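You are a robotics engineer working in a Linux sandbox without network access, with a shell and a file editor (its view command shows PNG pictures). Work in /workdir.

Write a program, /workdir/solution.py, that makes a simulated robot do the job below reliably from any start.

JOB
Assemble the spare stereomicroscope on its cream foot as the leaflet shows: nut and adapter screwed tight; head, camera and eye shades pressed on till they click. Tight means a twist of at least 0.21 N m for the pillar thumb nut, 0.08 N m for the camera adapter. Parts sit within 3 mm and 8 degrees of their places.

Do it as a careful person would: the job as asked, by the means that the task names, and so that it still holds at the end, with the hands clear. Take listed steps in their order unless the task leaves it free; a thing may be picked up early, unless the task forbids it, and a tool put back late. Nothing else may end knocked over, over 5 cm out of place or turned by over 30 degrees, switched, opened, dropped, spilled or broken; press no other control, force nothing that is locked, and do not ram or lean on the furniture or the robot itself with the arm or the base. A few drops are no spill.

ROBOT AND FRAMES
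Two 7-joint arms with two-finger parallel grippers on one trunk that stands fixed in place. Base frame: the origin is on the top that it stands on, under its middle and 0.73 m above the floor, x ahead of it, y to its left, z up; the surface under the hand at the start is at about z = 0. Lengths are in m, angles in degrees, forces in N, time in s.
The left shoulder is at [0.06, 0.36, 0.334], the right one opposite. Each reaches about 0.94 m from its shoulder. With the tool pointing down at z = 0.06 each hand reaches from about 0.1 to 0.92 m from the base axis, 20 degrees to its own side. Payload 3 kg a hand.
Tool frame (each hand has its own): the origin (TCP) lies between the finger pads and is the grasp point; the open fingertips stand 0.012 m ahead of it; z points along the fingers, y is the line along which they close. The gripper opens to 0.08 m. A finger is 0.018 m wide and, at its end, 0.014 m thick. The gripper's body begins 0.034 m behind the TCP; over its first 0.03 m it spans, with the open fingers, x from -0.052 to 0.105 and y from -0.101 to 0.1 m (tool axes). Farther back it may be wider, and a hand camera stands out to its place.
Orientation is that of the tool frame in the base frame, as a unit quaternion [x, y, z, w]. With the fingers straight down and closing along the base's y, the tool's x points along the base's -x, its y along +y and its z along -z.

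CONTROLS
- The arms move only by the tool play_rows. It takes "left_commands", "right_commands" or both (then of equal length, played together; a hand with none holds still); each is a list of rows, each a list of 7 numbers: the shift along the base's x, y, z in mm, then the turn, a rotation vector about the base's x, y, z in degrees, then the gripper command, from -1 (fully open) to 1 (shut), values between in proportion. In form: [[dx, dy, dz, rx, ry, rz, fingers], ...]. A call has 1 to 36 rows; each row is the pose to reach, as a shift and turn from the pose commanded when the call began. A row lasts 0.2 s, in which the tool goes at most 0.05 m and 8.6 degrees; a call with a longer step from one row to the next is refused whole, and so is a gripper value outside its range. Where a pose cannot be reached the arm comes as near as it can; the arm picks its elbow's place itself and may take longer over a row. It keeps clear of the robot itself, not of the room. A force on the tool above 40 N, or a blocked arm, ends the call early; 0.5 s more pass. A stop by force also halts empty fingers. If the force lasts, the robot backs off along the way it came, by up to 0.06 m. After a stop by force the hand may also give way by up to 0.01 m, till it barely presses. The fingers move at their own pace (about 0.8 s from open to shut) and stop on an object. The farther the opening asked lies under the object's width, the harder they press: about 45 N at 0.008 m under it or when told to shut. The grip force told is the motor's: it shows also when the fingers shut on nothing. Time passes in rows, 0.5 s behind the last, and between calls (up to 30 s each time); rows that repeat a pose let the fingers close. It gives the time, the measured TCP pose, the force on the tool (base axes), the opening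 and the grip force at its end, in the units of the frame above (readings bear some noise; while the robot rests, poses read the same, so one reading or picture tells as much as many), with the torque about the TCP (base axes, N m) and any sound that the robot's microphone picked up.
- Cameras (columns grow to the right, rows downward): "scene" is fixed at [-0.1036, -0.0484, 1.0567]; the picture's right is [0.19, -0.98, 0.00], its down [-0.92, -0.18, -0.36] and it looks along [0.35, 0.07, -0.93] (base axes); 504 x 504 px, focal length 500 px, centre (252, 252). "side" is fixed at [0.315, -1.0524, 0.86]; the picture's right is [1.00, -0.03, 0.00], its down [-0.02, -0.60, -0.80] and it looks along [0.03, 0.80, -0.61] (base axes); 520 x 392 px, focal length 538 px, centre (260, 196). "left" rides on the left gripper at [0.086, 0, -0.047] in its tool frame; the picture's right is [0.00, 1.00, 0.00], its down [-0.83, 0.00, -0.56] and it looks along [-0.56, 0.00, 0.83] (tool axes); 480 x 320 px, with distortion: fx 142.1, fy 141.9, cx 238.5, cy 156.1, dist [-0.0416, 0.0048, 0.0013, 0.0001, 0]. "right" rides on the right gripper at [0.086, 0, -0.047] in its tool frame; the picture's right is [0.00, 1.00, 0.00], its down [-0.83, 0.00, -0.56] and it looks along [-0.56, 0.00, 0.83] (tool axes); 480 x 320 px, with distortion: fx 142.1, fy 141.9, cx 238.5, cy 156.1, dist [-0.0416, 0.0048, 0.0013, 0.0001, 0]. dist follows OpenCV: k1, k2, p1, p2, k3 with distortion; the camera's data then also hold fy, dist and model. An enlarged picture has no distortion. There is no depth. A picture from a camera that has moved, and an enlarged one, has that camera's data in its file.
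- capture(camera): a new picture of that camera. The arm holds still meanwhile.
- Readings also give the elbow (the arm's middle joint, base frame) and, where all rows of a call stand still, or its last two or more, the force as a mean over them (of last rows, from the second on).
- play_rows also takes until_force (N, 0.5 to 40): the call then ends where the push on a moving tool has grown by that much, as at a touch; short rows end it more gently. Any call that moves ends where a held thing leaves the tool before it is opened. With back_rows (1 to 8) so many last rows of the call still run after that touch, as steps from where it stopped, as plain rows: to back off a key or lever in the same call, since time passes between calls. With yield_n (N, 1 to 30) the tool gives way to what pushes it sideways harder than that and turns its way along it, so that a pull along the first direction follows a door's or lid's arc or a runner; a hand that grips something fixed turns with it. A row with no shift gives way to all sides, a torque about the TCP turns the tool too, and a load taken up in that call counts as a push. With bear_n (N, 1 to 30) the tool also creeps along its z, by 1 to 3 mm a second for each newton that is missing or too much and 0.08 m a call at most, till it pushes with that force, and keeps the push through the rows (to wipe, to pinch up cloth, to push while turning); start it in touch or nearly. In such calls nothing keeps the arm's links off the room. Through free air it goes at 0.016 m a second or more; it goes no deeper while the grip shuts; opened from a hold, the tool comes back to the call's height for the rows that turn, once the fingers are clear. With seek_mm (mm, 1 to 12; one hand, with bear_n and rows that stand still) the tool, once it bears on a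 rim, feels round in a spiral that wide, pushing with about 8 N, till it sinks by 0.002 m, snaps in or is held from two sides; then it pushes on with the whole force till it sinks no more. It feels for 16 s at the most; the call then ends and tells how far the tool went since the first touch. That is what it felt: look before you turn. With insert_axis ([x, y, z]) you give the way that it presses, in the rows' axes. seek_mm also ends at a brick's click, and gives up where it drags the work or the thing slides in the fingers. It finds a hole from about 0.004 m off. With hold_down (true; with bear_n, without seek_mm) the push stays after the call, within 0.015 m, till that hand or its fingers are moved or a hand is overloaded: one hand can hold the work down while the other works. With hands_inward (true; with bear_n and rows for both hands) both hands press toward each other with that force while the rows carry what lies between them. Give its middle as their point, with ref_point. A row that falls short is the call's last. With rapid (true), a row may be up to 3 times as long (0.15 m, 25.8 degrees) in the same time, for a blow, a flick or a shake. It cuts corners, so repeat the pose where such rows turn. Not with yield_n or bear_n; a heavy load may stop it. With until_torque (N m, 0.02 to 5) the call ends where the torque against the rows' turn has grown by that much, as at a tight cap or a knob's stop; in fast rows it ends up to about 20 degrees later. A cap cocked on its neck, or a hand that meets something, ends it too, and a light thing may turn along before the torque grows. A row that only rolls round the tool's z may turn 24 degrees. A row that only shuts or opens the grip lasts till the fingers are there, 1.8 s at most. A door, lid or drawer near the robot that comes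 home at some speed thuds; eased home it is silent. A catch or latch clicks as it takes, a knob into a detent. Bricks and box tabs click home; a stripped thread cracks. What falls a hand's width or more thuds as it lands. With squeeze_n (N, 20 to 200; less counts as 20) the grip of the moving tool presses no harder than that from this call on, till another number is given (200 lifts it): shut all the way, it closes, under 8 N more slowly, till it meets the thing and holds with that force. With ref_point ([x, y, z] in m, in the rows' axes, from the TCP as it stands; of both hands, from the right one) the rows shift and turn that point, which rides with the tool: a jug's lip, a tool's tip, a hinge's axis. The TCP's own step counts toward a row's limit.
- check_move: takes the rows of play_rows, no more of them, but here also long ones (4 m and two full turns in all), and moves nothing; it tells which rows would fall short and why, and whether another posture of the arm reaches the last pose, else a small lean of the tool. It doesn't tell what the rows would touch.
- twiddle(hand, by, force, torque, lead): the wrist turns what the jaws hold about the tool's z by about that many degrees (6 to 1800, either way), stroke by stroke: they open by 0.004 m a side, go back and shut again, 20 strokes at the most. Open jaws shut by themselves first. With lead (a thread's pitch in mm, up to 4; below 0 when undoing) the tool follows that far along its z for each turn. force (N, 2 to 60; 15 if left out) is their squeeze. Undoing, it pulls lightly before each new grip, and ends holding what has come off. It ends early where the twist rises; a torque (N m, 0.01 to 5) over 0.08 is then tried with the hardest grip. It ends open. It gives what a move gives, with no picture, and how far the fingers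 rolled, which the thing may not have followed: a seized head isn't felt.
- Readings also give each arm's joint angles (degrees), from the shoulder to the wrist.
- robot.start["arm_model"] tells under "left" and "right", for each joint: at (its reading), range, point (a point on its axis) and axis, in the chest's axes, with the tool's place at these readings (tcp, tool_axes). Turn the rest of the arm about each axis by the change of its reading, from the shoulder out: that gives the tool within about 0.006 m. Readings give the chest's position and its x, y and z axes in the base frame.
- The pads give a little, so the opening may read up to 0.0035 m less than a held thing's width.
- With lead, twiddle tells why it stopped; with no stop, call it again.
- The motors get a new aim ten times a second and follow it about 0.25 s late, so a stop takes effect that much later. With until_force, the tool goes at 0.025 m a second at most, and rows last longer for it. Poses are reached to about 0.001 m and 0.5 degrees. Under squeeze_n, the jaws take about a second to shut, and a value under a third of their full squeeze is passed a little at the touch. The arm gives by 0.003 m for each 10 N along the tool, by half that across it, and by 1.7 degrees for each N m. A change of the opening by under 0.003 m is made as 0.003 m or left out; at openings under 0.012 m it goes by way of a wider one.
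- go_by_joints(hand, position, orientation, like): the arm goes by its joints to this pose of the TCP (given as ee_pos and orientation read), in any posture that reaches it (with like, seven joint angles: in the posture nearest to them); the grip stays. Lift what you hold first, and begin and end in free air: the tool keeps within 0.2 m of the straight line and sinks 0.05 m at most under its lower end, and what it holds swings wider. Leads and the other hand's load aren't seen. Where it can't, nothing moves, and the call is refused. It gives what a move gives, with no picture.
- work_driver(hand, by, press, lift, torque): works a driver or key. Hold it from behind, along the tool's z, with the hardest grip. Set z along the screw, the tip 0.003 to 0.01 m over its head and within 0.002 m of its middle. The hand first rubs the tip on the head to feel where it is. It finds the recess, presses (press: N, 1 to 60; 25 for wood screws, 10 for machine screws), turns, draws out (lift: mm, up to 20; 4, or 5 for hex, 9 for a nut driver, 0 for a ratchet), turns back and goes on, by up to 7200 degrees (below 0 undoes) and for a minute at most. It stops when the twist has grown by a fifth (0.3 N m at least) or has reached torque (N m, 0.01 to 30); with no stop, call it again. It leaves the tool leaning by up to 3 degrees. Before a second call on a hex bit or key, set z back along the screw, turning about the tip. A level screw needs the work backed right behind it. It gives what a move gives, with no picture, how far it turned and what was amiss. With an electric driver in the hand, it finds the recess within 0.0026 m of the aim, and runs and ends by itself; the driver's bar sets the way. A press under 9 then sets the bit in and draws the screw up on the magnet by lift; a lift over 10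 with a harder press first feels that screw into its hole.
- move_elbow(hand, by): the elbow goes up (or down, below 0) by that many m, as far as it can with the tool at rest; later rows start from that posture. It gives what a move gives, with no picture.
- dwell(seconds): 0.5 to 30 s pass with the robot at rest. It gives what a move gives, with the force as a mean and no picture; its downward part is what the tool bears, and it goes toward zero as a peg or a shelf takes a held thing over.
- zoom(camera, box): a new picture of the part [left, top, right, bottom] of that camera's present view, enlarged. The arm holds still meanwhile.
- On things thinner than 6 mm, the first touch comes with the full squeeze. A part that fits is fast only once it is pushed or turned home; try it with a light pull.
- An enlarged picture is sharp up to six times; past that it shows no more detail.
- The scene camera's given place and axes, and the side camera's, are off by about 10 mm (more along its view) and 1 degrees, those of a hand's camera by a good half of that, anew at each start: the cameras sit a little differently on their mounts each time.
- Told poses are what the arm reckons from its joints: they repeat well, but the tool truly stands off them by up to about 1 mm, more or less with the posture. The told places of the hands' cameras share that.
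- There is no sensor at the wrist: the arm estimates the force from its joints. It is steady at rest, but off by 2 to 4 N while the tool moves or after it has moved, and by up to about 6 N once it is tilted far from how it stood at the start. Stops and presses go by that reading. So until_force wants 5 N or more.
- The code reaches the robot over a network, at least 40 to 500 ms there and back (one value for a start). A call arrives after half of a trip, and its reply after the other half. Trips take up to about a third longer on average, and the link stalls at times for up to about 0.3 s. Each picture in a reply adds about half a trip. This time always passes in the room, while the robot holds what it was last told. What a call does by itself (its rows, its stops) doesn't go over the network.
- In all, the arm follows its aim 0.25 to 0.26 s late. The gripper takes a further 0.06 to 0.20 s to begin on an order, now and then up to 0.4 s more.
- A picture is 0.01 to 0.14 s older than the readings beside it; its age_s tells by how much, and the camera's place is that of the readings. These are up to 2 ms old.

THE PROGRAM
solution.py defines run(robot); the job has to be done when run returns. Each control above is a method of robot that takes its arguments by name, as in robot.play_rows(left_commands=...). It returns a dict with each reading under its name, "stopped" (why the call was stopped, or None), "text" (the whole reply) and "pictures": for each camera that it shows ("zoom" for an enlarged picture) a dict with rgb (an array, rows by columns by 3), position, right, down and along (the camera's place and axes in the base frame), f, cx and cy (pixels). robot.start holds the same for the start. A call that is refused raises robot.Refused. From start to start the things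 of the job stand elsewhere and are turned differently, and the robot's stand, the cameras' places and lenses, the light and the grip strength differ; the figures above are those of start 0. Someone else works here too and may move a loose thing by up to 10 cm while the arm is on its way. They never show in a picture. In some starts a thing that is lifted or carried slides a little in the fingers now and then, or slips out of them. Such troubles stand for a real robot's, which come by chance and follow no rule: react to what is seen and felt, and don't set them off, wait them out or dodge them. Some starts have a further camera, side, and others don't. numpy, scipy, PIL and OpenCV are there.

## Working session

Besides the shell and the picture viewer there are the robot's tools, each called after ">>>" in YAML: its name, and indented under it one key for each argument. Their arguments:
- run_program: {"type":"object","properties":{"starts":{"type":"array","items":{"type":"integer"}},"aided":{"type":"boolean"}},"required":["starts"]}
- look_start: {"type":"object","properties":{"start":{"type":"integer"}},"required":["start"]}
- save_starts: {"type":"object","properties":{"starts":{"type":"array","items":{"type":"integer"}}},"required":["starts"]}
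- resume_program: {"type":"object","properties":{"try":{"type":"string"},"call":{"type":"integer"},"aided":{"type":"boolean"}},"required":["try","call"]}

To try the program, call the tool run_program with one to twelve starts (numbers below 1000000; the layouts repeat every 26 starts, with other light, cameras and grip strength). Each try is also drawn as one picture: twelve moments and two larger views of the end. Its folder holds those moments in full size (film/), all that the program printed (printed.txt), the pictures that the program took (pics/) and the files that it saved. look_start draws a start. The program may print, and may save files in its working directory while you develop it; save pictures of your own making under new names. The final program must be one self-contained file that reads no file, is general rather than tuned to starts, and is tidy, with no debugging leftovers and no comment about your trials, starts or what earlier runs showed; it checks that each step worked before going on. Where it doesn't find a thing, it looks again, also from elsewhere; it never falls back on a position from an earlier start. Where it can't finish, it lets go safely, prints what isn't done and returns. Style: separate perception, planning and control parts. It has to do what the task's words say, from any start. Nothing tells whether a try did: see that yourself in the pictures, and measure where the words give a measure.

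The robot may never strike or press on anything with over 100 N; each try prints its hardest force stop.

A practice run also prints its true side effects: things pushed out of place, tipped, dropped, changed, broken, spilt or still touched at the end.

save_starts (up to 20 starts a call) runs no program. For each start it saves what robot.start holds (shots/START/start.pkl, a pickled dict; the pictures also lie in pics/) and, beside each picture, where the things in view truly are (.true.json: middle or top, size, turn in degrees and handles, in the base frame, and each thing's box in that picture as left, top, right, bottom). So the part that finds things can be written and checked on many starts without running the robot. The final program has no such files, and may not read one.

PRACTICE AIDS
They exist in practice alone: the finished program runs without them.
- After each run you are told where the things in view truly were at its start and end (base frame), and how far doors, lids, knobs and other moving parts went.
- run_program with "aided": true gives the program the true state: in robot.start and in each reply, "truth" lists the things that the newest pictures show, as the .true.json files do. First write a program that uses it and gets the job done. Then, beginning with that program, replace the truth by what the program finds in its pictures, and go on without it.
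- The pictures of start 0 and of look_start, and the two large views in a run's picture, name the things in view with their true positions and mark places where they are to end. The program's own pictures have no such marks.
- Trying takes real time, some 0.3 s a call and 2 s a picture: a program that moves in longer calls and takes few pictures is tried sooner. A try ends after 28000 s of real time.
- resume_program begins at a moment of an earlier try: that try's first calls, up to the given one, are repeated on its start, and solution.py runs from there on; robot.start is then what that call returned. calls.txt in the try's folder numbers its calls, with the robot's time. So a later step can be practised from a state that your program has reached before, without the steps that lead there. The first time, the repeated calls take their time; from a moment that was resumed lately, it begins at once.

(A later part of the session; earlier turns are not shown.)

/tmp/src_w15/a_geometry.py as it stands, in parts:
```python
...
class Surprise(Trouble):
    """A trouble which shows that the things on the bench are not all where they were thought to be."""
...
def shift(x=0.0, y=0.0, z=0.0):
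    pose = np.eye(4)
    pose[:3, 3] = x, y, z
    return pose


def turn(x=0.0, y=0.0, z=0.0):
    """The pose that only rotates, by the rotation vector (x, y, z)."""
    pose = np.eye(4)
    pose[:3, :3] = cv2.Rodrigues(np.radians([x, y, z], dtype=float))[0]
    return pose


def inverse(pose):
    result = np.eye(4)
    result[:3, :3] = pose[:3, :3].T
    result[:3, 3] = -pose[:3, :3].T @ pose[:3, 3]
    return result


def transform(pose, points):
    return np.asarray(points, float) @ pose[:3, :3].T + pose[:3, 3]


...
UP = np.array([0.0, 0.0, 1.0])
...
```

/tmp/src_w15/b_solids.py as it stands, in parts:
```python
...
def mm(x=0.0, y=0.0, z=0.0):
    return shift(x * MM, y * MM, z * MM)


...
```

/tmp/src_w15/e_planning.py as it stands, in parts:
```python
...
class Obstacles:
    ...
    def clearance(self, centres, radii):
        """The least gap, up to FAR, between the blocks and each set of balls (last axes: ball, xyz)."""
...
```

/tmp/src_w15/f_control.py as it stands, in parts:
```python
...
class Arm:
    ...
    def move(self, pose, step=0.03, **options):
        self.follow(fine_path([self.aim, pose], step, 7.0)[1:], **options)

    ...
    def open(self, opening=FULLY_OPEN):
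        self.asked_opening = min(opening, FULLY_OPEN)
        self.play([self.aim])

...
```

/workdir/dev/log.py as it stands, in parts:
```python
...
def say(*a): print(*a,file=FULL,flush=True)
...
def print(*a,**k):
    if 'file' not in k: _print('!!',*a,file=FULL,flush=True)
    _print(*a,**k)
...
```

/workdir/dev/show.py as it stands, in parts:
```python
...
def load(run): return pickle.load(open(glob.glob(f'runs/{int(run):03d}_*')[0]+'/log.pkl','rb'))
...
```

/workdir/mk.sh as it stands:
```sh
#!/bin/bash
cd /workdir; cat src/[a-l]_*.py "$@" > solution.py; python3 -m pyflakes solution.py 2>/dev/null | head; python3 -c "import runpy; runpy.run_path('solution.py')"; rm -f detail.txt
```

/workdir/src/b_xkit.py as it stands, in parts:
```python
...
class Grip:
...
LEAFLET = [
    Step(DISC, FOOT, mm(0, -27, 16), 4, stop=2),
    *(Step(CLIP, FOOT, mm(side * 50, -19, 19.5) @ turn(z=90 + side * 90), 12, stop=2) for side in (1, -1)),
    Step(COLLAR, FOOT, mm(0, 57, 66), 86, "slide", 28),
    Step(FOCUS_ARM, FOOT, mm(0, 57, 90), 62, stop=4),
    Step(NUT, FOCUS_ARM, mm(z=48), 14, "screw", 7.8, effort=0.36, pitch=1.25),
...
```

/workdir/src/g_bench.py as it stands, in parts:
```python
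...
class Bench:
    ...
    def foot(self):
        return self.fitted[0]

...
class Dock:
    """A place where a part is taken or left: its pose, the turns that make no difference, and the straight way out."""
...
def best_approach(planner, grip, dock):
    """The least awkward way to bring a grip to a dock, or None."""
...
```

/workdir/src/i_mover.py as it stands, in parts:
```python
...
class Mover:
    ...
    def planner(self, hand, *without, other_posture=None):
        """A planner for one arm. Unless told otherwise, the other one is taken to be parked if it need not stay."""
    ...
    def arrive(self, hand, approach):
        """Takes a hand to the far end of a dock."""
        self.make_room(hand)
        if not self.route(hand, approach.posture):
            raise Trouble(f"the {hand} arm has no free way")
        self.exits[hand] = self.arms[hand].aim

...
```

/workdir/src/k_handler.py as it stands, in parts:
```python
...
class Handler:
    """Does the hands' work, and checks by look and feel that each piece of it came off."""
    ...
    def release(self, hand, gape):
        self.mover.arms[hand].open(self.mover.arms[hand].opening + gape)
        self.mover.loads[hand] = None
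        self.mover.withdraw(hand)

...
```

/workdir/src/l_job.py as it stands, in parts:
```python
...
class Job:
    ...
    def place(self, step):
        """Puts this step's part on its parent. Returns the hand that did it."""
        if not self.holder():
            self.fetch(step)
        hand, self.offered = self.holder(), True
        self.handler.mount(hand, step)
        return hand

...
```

View /workdir/runs/077_start119/film.png

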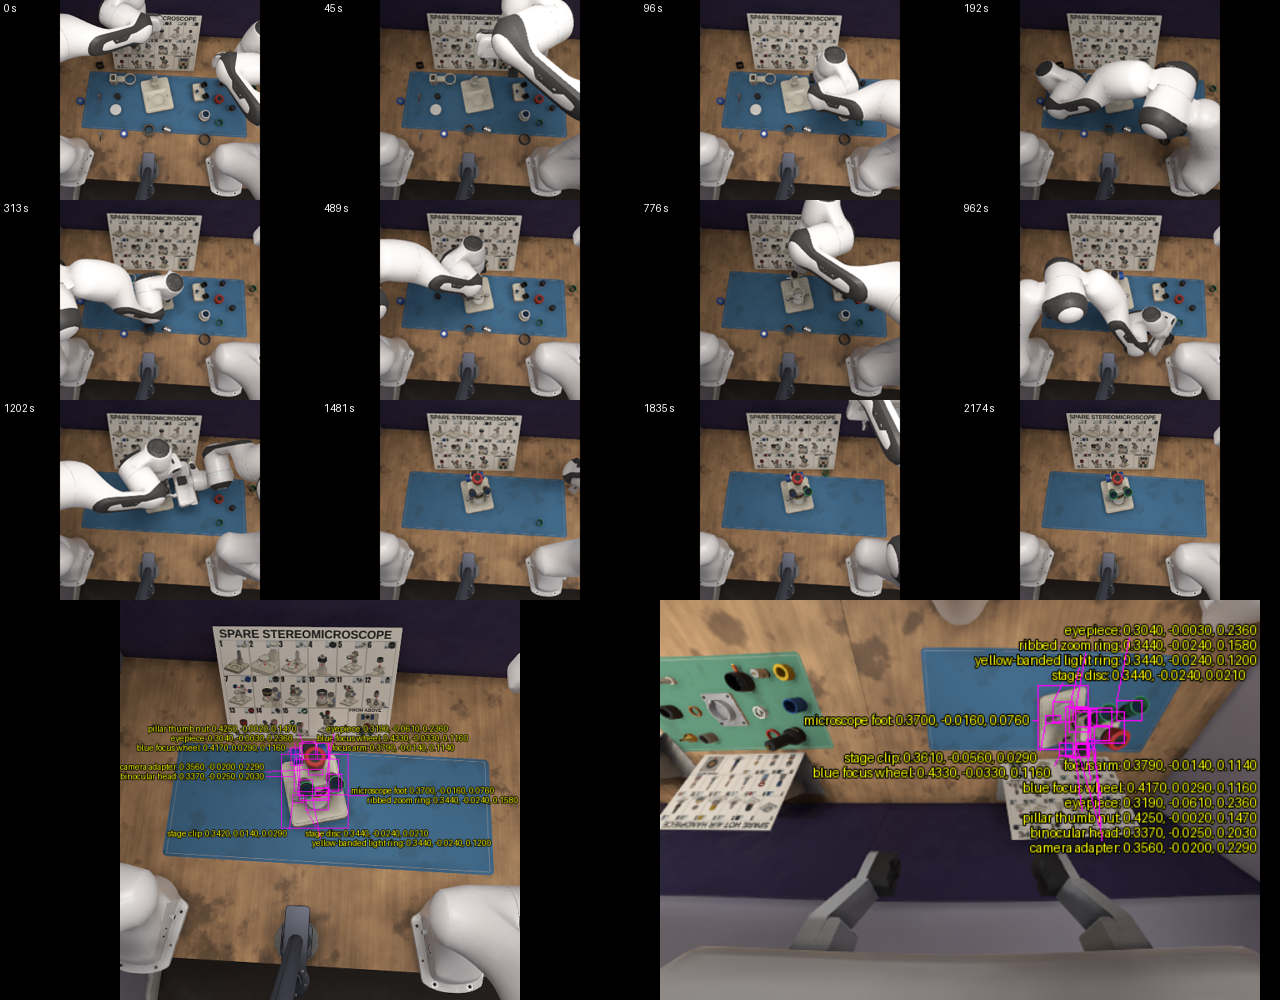

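```bash
cd /workdir && cat > dev/drop2.py <<'E'

# development only: lets go of parts over the foot
RNG=np.random.default_rng(int(time.time())); DROPPED=set()
_pk=Handler.pick
def pick(s,T,part,step):
    _pk(s,T,part,step); i=LEAFLET.index(step); foot=s.bench.foot
    which=(1,3,6,12,14) if foot.pose[1,3]<0.05 else (0,5,10,13,16)
    if i in DROPPED or i not in which or T.place.dock.fall is not None: return
    DROPPED.add(i); load=s.mover.loads[T.hand]; arm=s.mover.arms[T.hand]; pl=s.mover.planner(T.hand); grip=Grip(inverse(load.in_tool),load.grip.width,0.)
    spots=[(x,y) for x in (-50,50) for y in (55,20,-62)]; RNG.shuffle(spots); rest=part.kind.usual_rest
    for h,(x,y) in itertools.product((25,45,70),spots):
        pose=shift(*(foot.pose@mm(x,y,h))[:3,3])@rest
        if pl.obstacles.clearance(transform(pose,part.kind.hull),0)<.002: continue
        dock=Dock(pose,[inverse(rest)@turn(z=a)@rest for a in range(0,360,15)],UP,.1,.014); a=best_approach(pl,grip,dock)
        if a: break
    else: say('NO DROP'); return
    s.mover.arrive(T.hand,a); arm.move(pose@a.turn@grip.tool); s.release(T.hand,.012); say('DROPPED',x,y,h,(pose[:3,3]*1000).round()); raise Surprise('DROP')
Handler.pick=pick
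E
./mk.sh dev/log.py dev/drop2.py; python3 - <<'E'
import pickle
L=pickle.load(open('dev/layouts.pkl','rb'))
for k,v in L.items(): print(k,v['foot'][:2,3].round(2),end='; ')
E
```

```text
0 [0.37 0.08]; 1 [ 0.38 -0.02]; 2 [0.37 0.15]; 3 [0.34 0.07]; 4 [ 0.27 -0.02]; 5 [0.34 0.04]; 6 [0.34 0.06]; 7 [0.38 0.16]; 8 [0.36 0.01]; 9 [ 0.38 -0.09]; 10 [ 0.29 -0.07]; 11 [ 0.33 -0.06]; 12 [0.37 0.13]; 14 [0.32 0.2 ]; 20 [0.33 0.2 ]; 
```

>>> run_program:
  starts: [130,131]
  aided: true

```text
start 130: the program ran to its end; ended at 1660 s after 853 calls; force stops 0; side effects: none; picture: runs/078_start130/film.png
truly, at the start (base frame, m): microscope foot middle [0.371, 0.078, 0.076], turned -73.0 degrees; stage disc middle [0.323, 0.276, 0.005], turned 160.0 degrees; stage clip middle [0.454, 0.213, 0.009], turned 159.0 degrees; stage clip middle [0.402, 0.358, 0.009], turned -118.0 degrees; stop collar middle [0.403, 0.27, 0.012], turned -174.0 degrees; focus arm middle [0.448, 0.479, 0.024], turned -96.0 degrees; blue focus wheel middle [0.335, 0.396, 0.01], turned 88.0 degrees; blue focus wheel middle [0.258, 0.377, 0.01], turned 79.0 degrees; yellow-banded light ring middle [0.198, -0.097, 0.018], turned 168.0 degrees; zoom objective middle [0.211, -0.288, 0.044], turned 174.0 degrees; ribbed zoom ring middle [0.323, -0.235, 0.01], turned -22.0 degrees; eyepiece middle [0.196, 0.0, 0.025], turned 167.0 degrees; eyepiece middle [0.431, -0.185, 0.025], turned -43.0 degrees; pillar thumb nut middle [0.227, 0.194, 0.01], turned 163.0 degrees; binocular head middle [0.295, -0.129, 0.035], turned -80.0 degrees; camera adapter middle [0.12, -0.105, 0.015], turned 119.0 degrees
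truly, at the end (base frame, m): microscope foot middle [0.367, 0.106, 0.076], turned -88.0 degrees; stage disc middle [0.34, 0.106, 0.021], turned 43.0 degrees; stage clip middle [0.347, 0.142, 0.029], turned -89.0 degrees; stage clip middle [0.348, 0.07, 0.029], turned 92.0 degrees; stop collar middle [0.424, 0.107, 0.078], turned 92.0 degrees; focus arm middle [0.375, 0.106, 0.114], turned -89.0 degrees; blue focus wheel middle [0.424, 0.076, 0.116], turned -179.0 degrees; blue focus wheel middle [0.423, 0.14, 0.116], turned 1.0 degrees; yellow-banded light ring middle [0.339, 0.106, 0.12], turned 166.0 degrees; zoom objective middle [0.339, 0.106, 0.138], turned 56.0 degrees; ribbed zoom ring middle [0.339, 0.106, 0.158], turned -4.0 degrees; eyepiece middle [0.305, 0.135, 0.236], turned -143.0 degrees; eyepiece middle [0.306, 0.075, 0.236], turned -48.0 degrees; pillar thumb nut middle [0.424, 0.108, 0.147], turned 55.0 degrees; binocular head middle [0.332, 0.106, 0.203], turned -88.0 degrees; camera adapter middle [0.352, 0.106, 0.229], turned -164.0 degrees
stage disc: DROP
The microscope is assembled.
calls 853 t 1660.0 cpu 156

start 131: the program ran to its end; ended at 2486 s after 1225 calls; force stops 0; side effects: none; picture: runs/078_start131/film.png
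truly, at the start (base frame, m): microscope foot middle [0.378, -0.018, 0.076], turned -89.0 degrees; stage disc middle [0.135, 0.245, 0.005], turned -140.0 degrees; stage clip middle [0.249, 0.254, 0.009], turned 64.0 degrees; stage clip middle [0.299, 0.114, 0.009], turned 109.0 degrees; stop collar middle [0.236, -0.037, 0.012], turned 179.0 degrees; focus arm middle [0.387, 0.225, 0.024], turned -90.0 degrees; blue focus wheel middle [0.508, 0.268, 0.01], turned -113.0 degrees; blue focus wheel middle [0.221, 0.183, 0.01], turned -138.0 degrees; yellow-banded light ring middle [0.177, -0.131, 0.018], turned -89.0 degrees; zoom objective middle [0.126, 0.029, 0.044], turned -41.0 degrees; ribbed zoom ring middle [0.173, -0.231, 0.01], turned 178.0 degrees; eyepiece middle [0.425, 0.147, 0.025], turned 179.0 degrees; eyepiece middle [0.211, 0.058, 0.025], turned 3.0 degrees; pillar thumb nut middle [0.305, 0.407, 0.01], turned 12.0 degrees; binocular head middle [0.341, -0.173, 0.035], turned -104.0 degrees; camera adapter middle [0.449, -0.269, 0.015], turned 171.0 degrees
truly, at the end (base frame, m): microscope foot middle [0.378, -0.018, 0.076], turned -89.0 degrees; stage disc middle [0.351, -0.018, 0.021], turned 85.0 degrees; stage clip middle [0.358, -0.054, 0.029], turned 94.0 degrees; stage clip middle [0.358, 0.018, 0.029], turned -90.0 degrees; stop collar middle [0.434, -0.017, 0.078], turned -90.0 degrees; focus arm middle [0.387, -0.018, 0.114], turned -90.0 degrees; blue focus wheel middle [0.435, 0.015, 0.116], turned -180.0 degrees; blue focus wheel middle [0.435, -0.049, 0.116], turned 0.0 degrees; yellow-banded light ring middle [0.352, -0.018, 0.12], turned -135.0 degrees; zoom objective middle [0.352, -0.018, 0.138], turned -115.0 degrees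; ribbed zoom ring middle [0.352, -0.018, 0.158], turned -168.0 degrees; eyepiece middle [0.318, -0.048, 0.236], turned -152.0 degrees; eyepiece middle [0.318, 0.012, 0.236], turned 93.0 degrees; pillar thumb nut middle [0.435, -0.017, 0.147], turned 144.0 degrees; binocular head middle [0.345, -0.018, 0.203], turned -90.0 degrees; camera adapter middle [0.364, -0.018, 0.229], turned -149.0 degrees
stage clip: DROP
stage clip: the stage clip is not where it was
stop collar: DROP
focus wheel: DROP
The microscope is assembled.
calls 1225 t 2485.6 cpu 514
```

```bash
cd /workdir && for s in 130 131; do grep "DROP\|EXAM\|!!\|follow\|^loose\|SHOVE" runs/078_start$s/detail.txt | cut -c1-150; done; for s in 130 131; do grep -B3 "ON SEAT" runs/078_start$s/detail.txt | grep "ON SEAT" | cut -c10-70 | tr '\n' ';'; echo; grep find_assembly runs/078_start$s/detail.txt | awk '{print $NF}' | sort -n | head -8 | tr '\n' ' '; echo; done
```

```text
loose 18 [('stage disc', 321, 276), ('zoom ring', 322, -235), ('eye shade', 450, -122), ('camera', 405, -372), ('binocular head', 294, -129), ('zoom o
  SHOVE microscope foot left 0.4 [ 344.3  -29.6   16.1   -0.    -0.  -150. ] [310.  22.  16.] [ 50.  12.   4. 141.  -2.  27. -95.]
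follow True [366.8 106.5   0.    0.    0.  -88.6]
DROPPED -50 -62 25 [304. 155.  25.]
!! stage disc: DROP
follow False [366.8 106.5   0.    0.    0.  -88.6]
  EXAM stage disc [34, 35, 36] up [-0.    0.03  1.  ] [302. 156.  22.]
loose 18 [('camera adapter', 120, -104)] missing [] top [-0.06 -0.62  0.73  0.64] easel [array([516.9,  62.2,  -4.6])]
NO DROP
NO DROP
NO DROP
NO DROP
!! The microscope is assembled.
!! calls 853 t 1660.0 cpu 156
loose 18 [('zoom ring', 174, -233), ('stage disc', 136, 244), ('eye shade', 332, -394), ('eye shade', 425, -338), ('camera', 260, -469), ('stop collar
DROPPED -50 -62 25 [302.  31.  25.]
!! stage clip: DROP
follow False [378.3 -18.5   0.5  -0.1  -0.1 -89.4]
  EXAM stage clip [37, 38, 39] up [ 1.  0. -0.] [421. 225.  22.]
loose 17 [('camera adapter', 450, -269), ('stage clip', 421, 225)] missing [] top [-0.05 -0.61  0.73  0.59] easel [array([513.2,  -8. ,  -6.8])]
!! stage clip: the stage clip is not where it was
follow False [378.  -17.8  -0.3   0.1  -0.1 -89.4]
  EXAM stage clip [58, 59] NONE [ 0.7  -0.13  0.  ]
  EXAM stage clip [60, 61] NONE [ 0.72 -0.22  0.  ]
  EXAM stage clip [62, 63, 64] up [-0.  0.  1.] [316.  31.  26.]
loose 16 [('camera adapter', 450, -269)] missing [] top [-0.05 -0.61  0.73  0.59] easel [array([513.2,  -8. ,  -6.8])]
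DROPPED 50 -62 25 [317. -69.  25.]
!! stop collar: DROP
follow False [378.7 -18.2   0.5   0.1   0.1 -89.7]
  EXAM stop collar [81, 82] NONE [0.69 0.17 0.  ]
  EXAM stop collar [83, 84] NONE [ 0.05 -0.    0.  ]
  EXAM stop collar [85, 86, 87] up [-0.11 -0.01  0.99] [317. -67.  31.]
loose 15 [('camera adapter', 450, -269)] missing [] top [-0.05 -0.61  0.73  0.59] easel [array([513.2,  -8. ,  -6.8])]
DROPPED 50 -62 70 [317. -69.  70.]
!! focus wheel: DROP
follow False [378.7 -18.1   0.    0.    0.  -89.5]
  EXAM focus wheel [123, 124] NONE [ 0.05 -0.    0.  ]
  EXAM focus wheel [125, 126] NONE [ 0.72 -0.22  0.  ]
  EXAM focus wheel [127, 128, 129] up [-0. -0.  1.] [319. -68.  27.]
loose 12 [('camera adapter', 450, -269)] missing [] top [-0.05 -0.61  0.73  0.59] easel [array([513.2,  -8. ,  -6.8])]
NO DROP
NO DROP
!! The microscope is assembled.
!! calls 1225 t 2485.6 cpu 514
 stage disc [ 0.5 -0.4 -0.7  0.2  0.2  0. ]; stage clip [-0.1 -0.7 -0.8  0.3 -0.2  0.3]; stage clip [-0.4  0.3 -1.1  0.1 -0.2  0.4]; stop collar [ 0.2 -0.6 -0.5 -1.3  0.3  0.1]; focus arm [ 0.7  0.4 -1.   0.1 -0.5 -0.2]; pillar thumb nut [-0.5 -0.8  9.4 -0.8  0.6 -0. ]; pillar thumb nut [-0.9  0.1  9.4  0.1  1.  -0. ]; pillar thumb nut [0.6 0.4 8.  0.1 0.1 0. ]; pillar thumb nut [-1.6 -0.   1.4 -0.1  1.1  0. ]; focus wheel [-0.   0.2 -0.7  0.3  0.7  0. ]; focus wheel [-0.9 -0.3 -0.6 -0.4  0.2  0. ]; light ring [-0.1 -0.8 -1.1 -0.7  0.9 -0. ]; zoom objective [-1.3 -0.   1.5  0.1  0.1 -0. ]; zoom ring [-0.3 -0.4 -0.8  0.   0.3  0. ]; camera adapter [-0.4  0.5  5.5  0.2  0.3  0. ]; camera adapter [-1.1 -0.1  2.5 -0.1  0.7  0. ]; camera adapter [-0.7 -0.4  1.8 -0.4  0.7  0. ]; camera adapter [ 0.   0.7 -0.6  0.6  0.2  0. ]; eyepiece [-0.1 -0.1 -0.1  0.1  0.1  0. ]; eyepiece [-0.2 -0.4 -0.1 -0.1  0.1  0. ];
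0.29 0.31 0.41 0.42 0.44 0.46 0.46 0.47 
 stage disc [ 0.   0.5  0.1  0.2 -0.1  0. ]; stage clip [ 0.1 -0.8 -0.4 -0.  -0.4  4.1]; stage clip [-0.2 -0.7 -0.9 -0.2 -0.1 -0.6]; stop collar [-0.4 -1.  -0.2 -0.1 -0.2  0.2]; focus arm [ 0.6  0.5  1.   0.9 -0.2 -0.1]; pillar thumb nut [ 0.1  0.8  8.1 -0.1  0.   0. ]; pillar thumb nut [-0.7  0.2  9.1  0.   0.8  0. ]; pillar thumb nut [ 0.4  0.2  8.3  0.1 -0.1  0. ]; pillar thumb nut [-0.2 -0.6 -0.4 -0.9  0.3  0. ]; focus wheel [0.5 0.3 0.4 0.  0.2 0. ]; focus wheel [-0.2 -0.  -0.9  0.4  0.3  0. ]; light ring [-0.   0.6 -0.4  0.  -0.  -0. ]; zoom objective [ 0.2  0.3 -0.7 -0.1  0.3  0. ]; zoom ring [-0.8  0.6 -0.1  0.5  0.1 -0. ]; camera adapter [-0.5  0.5  4.2  0.7  0.2  0. ]; camera adapter [-0.7 -1.5  3.2 -1.1  0.4  0. ]; camera adapter [-0.5 -1.7  2.9 -1.1  0.3 -0. ]; camera adapter [1.5 0.5 2.1 0.8 0.1 0. ]; eyepiece [-0.5 -0.4  1.1 -0.  -0.2 -0. ]; eyepiece [-0.  -0.5  0.3 -0.1 -0.1  0. ];
0.44 0.52 0.52 0.54 0.55 0.56 0.56 0.56 
```

```bash
cd /workdir && python3 - <<'E'
import glob,re,collections,numpy as np
for pat in ('075','078'):
    D=collections.defaultdict(list)
    for f in sorted(glob.glob(f'runs/{pat}_*/detail.txt')):
        last=None
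        for l in open(f):
            if 'ON SEAT' in l: last=(l[10:].split('[')[0].strip(),[float(x) for x in l.split('[')[1].split(']')[0].split()])
            if l.startswith('== step') and last: D[last[0]].append(last[1][2]); last=None
    for k,v in D.items(): print(pat,k,sorted(v))
E
grep -n "== step 12" -A60 runs/078_start131/detail.txt | grep -v "ROUTE\|find_load\|stroke" | tail -32 | cut -c1-150
```

```text
075 stage disc [-1.9, -0.9, -0.8, -0.8, -0.7, -0.5, -0.4, -0.2]
075 stage clip [-1.2, -1.1, -0.9, -0.8, -0.8, -0.7, -0.7, -0.7, -0.6, -0.5, -0.3, -0.2, -0.1, 0.0, 0.3, 1.1]
075 stop collar [-1.3, -1.1, -1.0, -0.2, -0.2, -0.1, -0.1, 0.3]
075 focus arm [-0.4, -0.4, -0.3, 0.0, 0.3, 0.4, 0.9, 1.3]
075 pillar thumb nut [-0.7, -0.4, -0.2, 1.2, 1.5, 1.5, 1.8, 2.4]
075 focus wheel [-2.0, -1.9, -1.6, -1.3, -1.0, -0.8, -0.5, -0.4, -0.4, -0.4, -0.4, -0.3, -0.2, -0.1, -0.1]
075 light ring [-1.0, -0.9, -0.8, -0.7, -0.6, -0.6, 0.0]
075 zoom objective [-2.0, -1.6, -1.5, -1.4, -1.3, -1.2, -1.1]
075 zoom ring [-2.0, -1.1, -0.8, -0.2, -0.2, 0.0, 0.3]
075 camera adapter [-0.4, -0.4, -0.3, 0.2, 0.4, 0.8, 1.7]
075 eyepiece [-0.5, -0.4, -0.2, -0.0, -0.0, 0.1, 0.1, 0.2, 0.2, 0.5, 0.6, 0.6, 0.7, 0.9]
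078 stage disc [-0.7, 0.1]
078 stage clip [-1.1, -0.9, -0.8, -0.4]
078 stop collar [-0.5, -0.2]
078 focus arm [-1.0, 1.0]
078 pillar thumb nut [-0.4, 1.4]
078 focus wheel [-0.9, -0.7, -0.6, 0.4]
078 light ring [-1.1, -0.4]
078 zoom objective [-0.7, 1.5]
078 zoom ring [-0.8, -0.1]
078 camera adapter [-0.6, 2.1]
078 eyepiece [-0.1, -0.1, 0.3, 1.1]
522-  LOAD 178 camera adapter [ 2.2 -0.5  2.2  0.  -1.5  0.1] truth-est [-1.   0.3  0.5]
523-    v179 find_assembly assembly [ 0.1 -0.3  0.   0.   0.  -0. ] 0.44 
524-    v179 find_fitted binocular head [ 0.3  0.9  0.   0.   0.  -0.3] 0.6 
525-    v179 find_fitted binocular head [ -3.1   2.6  -0.   -0.    0.  -16.2] 0.57 
530-  LOAD 180 camera adapter [ 2.1 -0.5  2.1  0.1 -1.7  0.2] truth-est [-0.9  0.8  1. ]
531-    v181 find_fitted binocular head [-0.1  0.2  0.2  0.   0.   0.1] 0.71 
532-    feel 949 7 HALT [-0.   0.6  3.1 -0.2 -0.3  0.3] [ 1.4  1.4 -1.5]
533-    feel 950 7 HALT [ 0.   0.6  3.1 -0.3 -0.4  0.3] [ 1.4  1.6 -1.2]
534-    v182 find_assembly assembly [ 0.  -0.2 -0.   0.  -0.   0. ] 0.56 
535-    v183 find_fitted binocular head [ 0.1  0.  -0.1  0.   0.   0. ] 0.82 
536-    v183 find_fitted binocular head [ 0.1  0.  -0.1  0.   0.   0. ] 0.82 
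537-    v183 find_on_seat camera adapter [-0.   0.  -1.8  0.7  0.2  0. ] 0.81 
538-    v183 bears_out camera adapter [ 0.  -0.  -0.1  0.  -0.  -0. ] 0.81 col 0.89
539-  ON SEAT camera adapter [-0.5  0.5  4.2  0.7  0.2  0. ]
540-  steady left [-38.   0.  25.   0. -90.   0.] 1.6 [ -12.    9.   28.  160.  105.   83. -169.]
541-    feel 964 7 free [ 0.5 -0.1 -0.6 -0.1 -0.  -0. ] [3.2 3.4 4.8]
542-    closed 965 57.8 30.0
543-  screw right 0.1 [ 45. -15.   3. 138.   0.  56.  63.]
544-    v184 find_fitted binocular head [ 0.1  1.9 -0.  -0.2  0.1 -0.4] 0.55 
545-    v184 find_fitted binocular head [ 0.1  1.9 -0.  -0.2  0.1 -0.4] 0.55 
546-    v184 find_on_seat camera adapter [ 0.  -0.  -0.8 -1.1  0.4  0. ] 0.61 
547-    v184 bears_out camera adapter [ 0. -0. -0.  0.  0.  0.] 0.6 col 0.98
548-  ON SEAT camera adapter [-0.7 -1.5  3.2 -1.1  0.4  0. ]
549-    v185 find_fitted binocular head [ 0.1 -0.2  0.1 -0.1 -0.   0.2] 0.58 
550-    v185 find_fitted binocular head [ 0.1 -0.2  0.1 -0.1 -0.   0.2] 0.58 
551-    v185 find_on_seat camera adapter [ 0.1 -0.2 -1.1 -1.1  0.3 -0. ] 0.61 
552-    v185 bears_out camera adapter [-0. -0. -0.  0.  0.  0.] 0.61 col 0.98
553-  ON SEAT camera adapter [-0.5 -1.7  2.9 -1.1  0.3 -0. ]
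554-    feel 975 8 free [ 0.5 -0.1 -1.1  0.2 -0.1 -0. ] [ 0.   1.1 -0.7]
567-    v186 find_assembly assembly [-0.  -0.9 -0.   0.  -0.   0.1] 0.54 
568-    v186 find_assembly assembly [-0.  -1.2 -0.   0.   0.   0.6] 0.55 
569-    v187 find_fitted binocular head [ 0.5  0.2  0.1  0.  -0.1  1.1] 0.69 
```

```bash
cd /workdir && ./mk.sh dev/log.py && awk 'length>124' src/*.py | head; cat dev/s.sh
```

```text
        return Obstacles([block for other in self.parts(part) for block in other.blocks]).clearance(middle[None], 0) < -4 * MM
#!/bin/bash
# s.sh run : short digest of a run's log
for f in /workdir/runs/$(printf %03d $1)_start*/detail.txt; do echo $f; awk '/^== step/{s=$3} {print s":"$0}' $f | grep -a ":!!\|^:cal.*False\|follow True\|HEAD OFF\|set down\|seek\|EXAM\|FORCE\|ROUTE.*False\|would meet" | grep -av "calls \|# .*play_rows *{'the" | sed -E 's/ +/ /g; s/the commanded pose is now the measured one//; s/was held up: stopped in row . \((left|right) hand\)//' | cut -c1-${W:-110}; 
awk '/^== step/{s=$3} /bears_out/{n=NF; if($(n-2)<0.35||$n<0.3) printf "[%s %s %s %s] ",s,$1,$(n-2),$n} END{print ""}' $f; done
```

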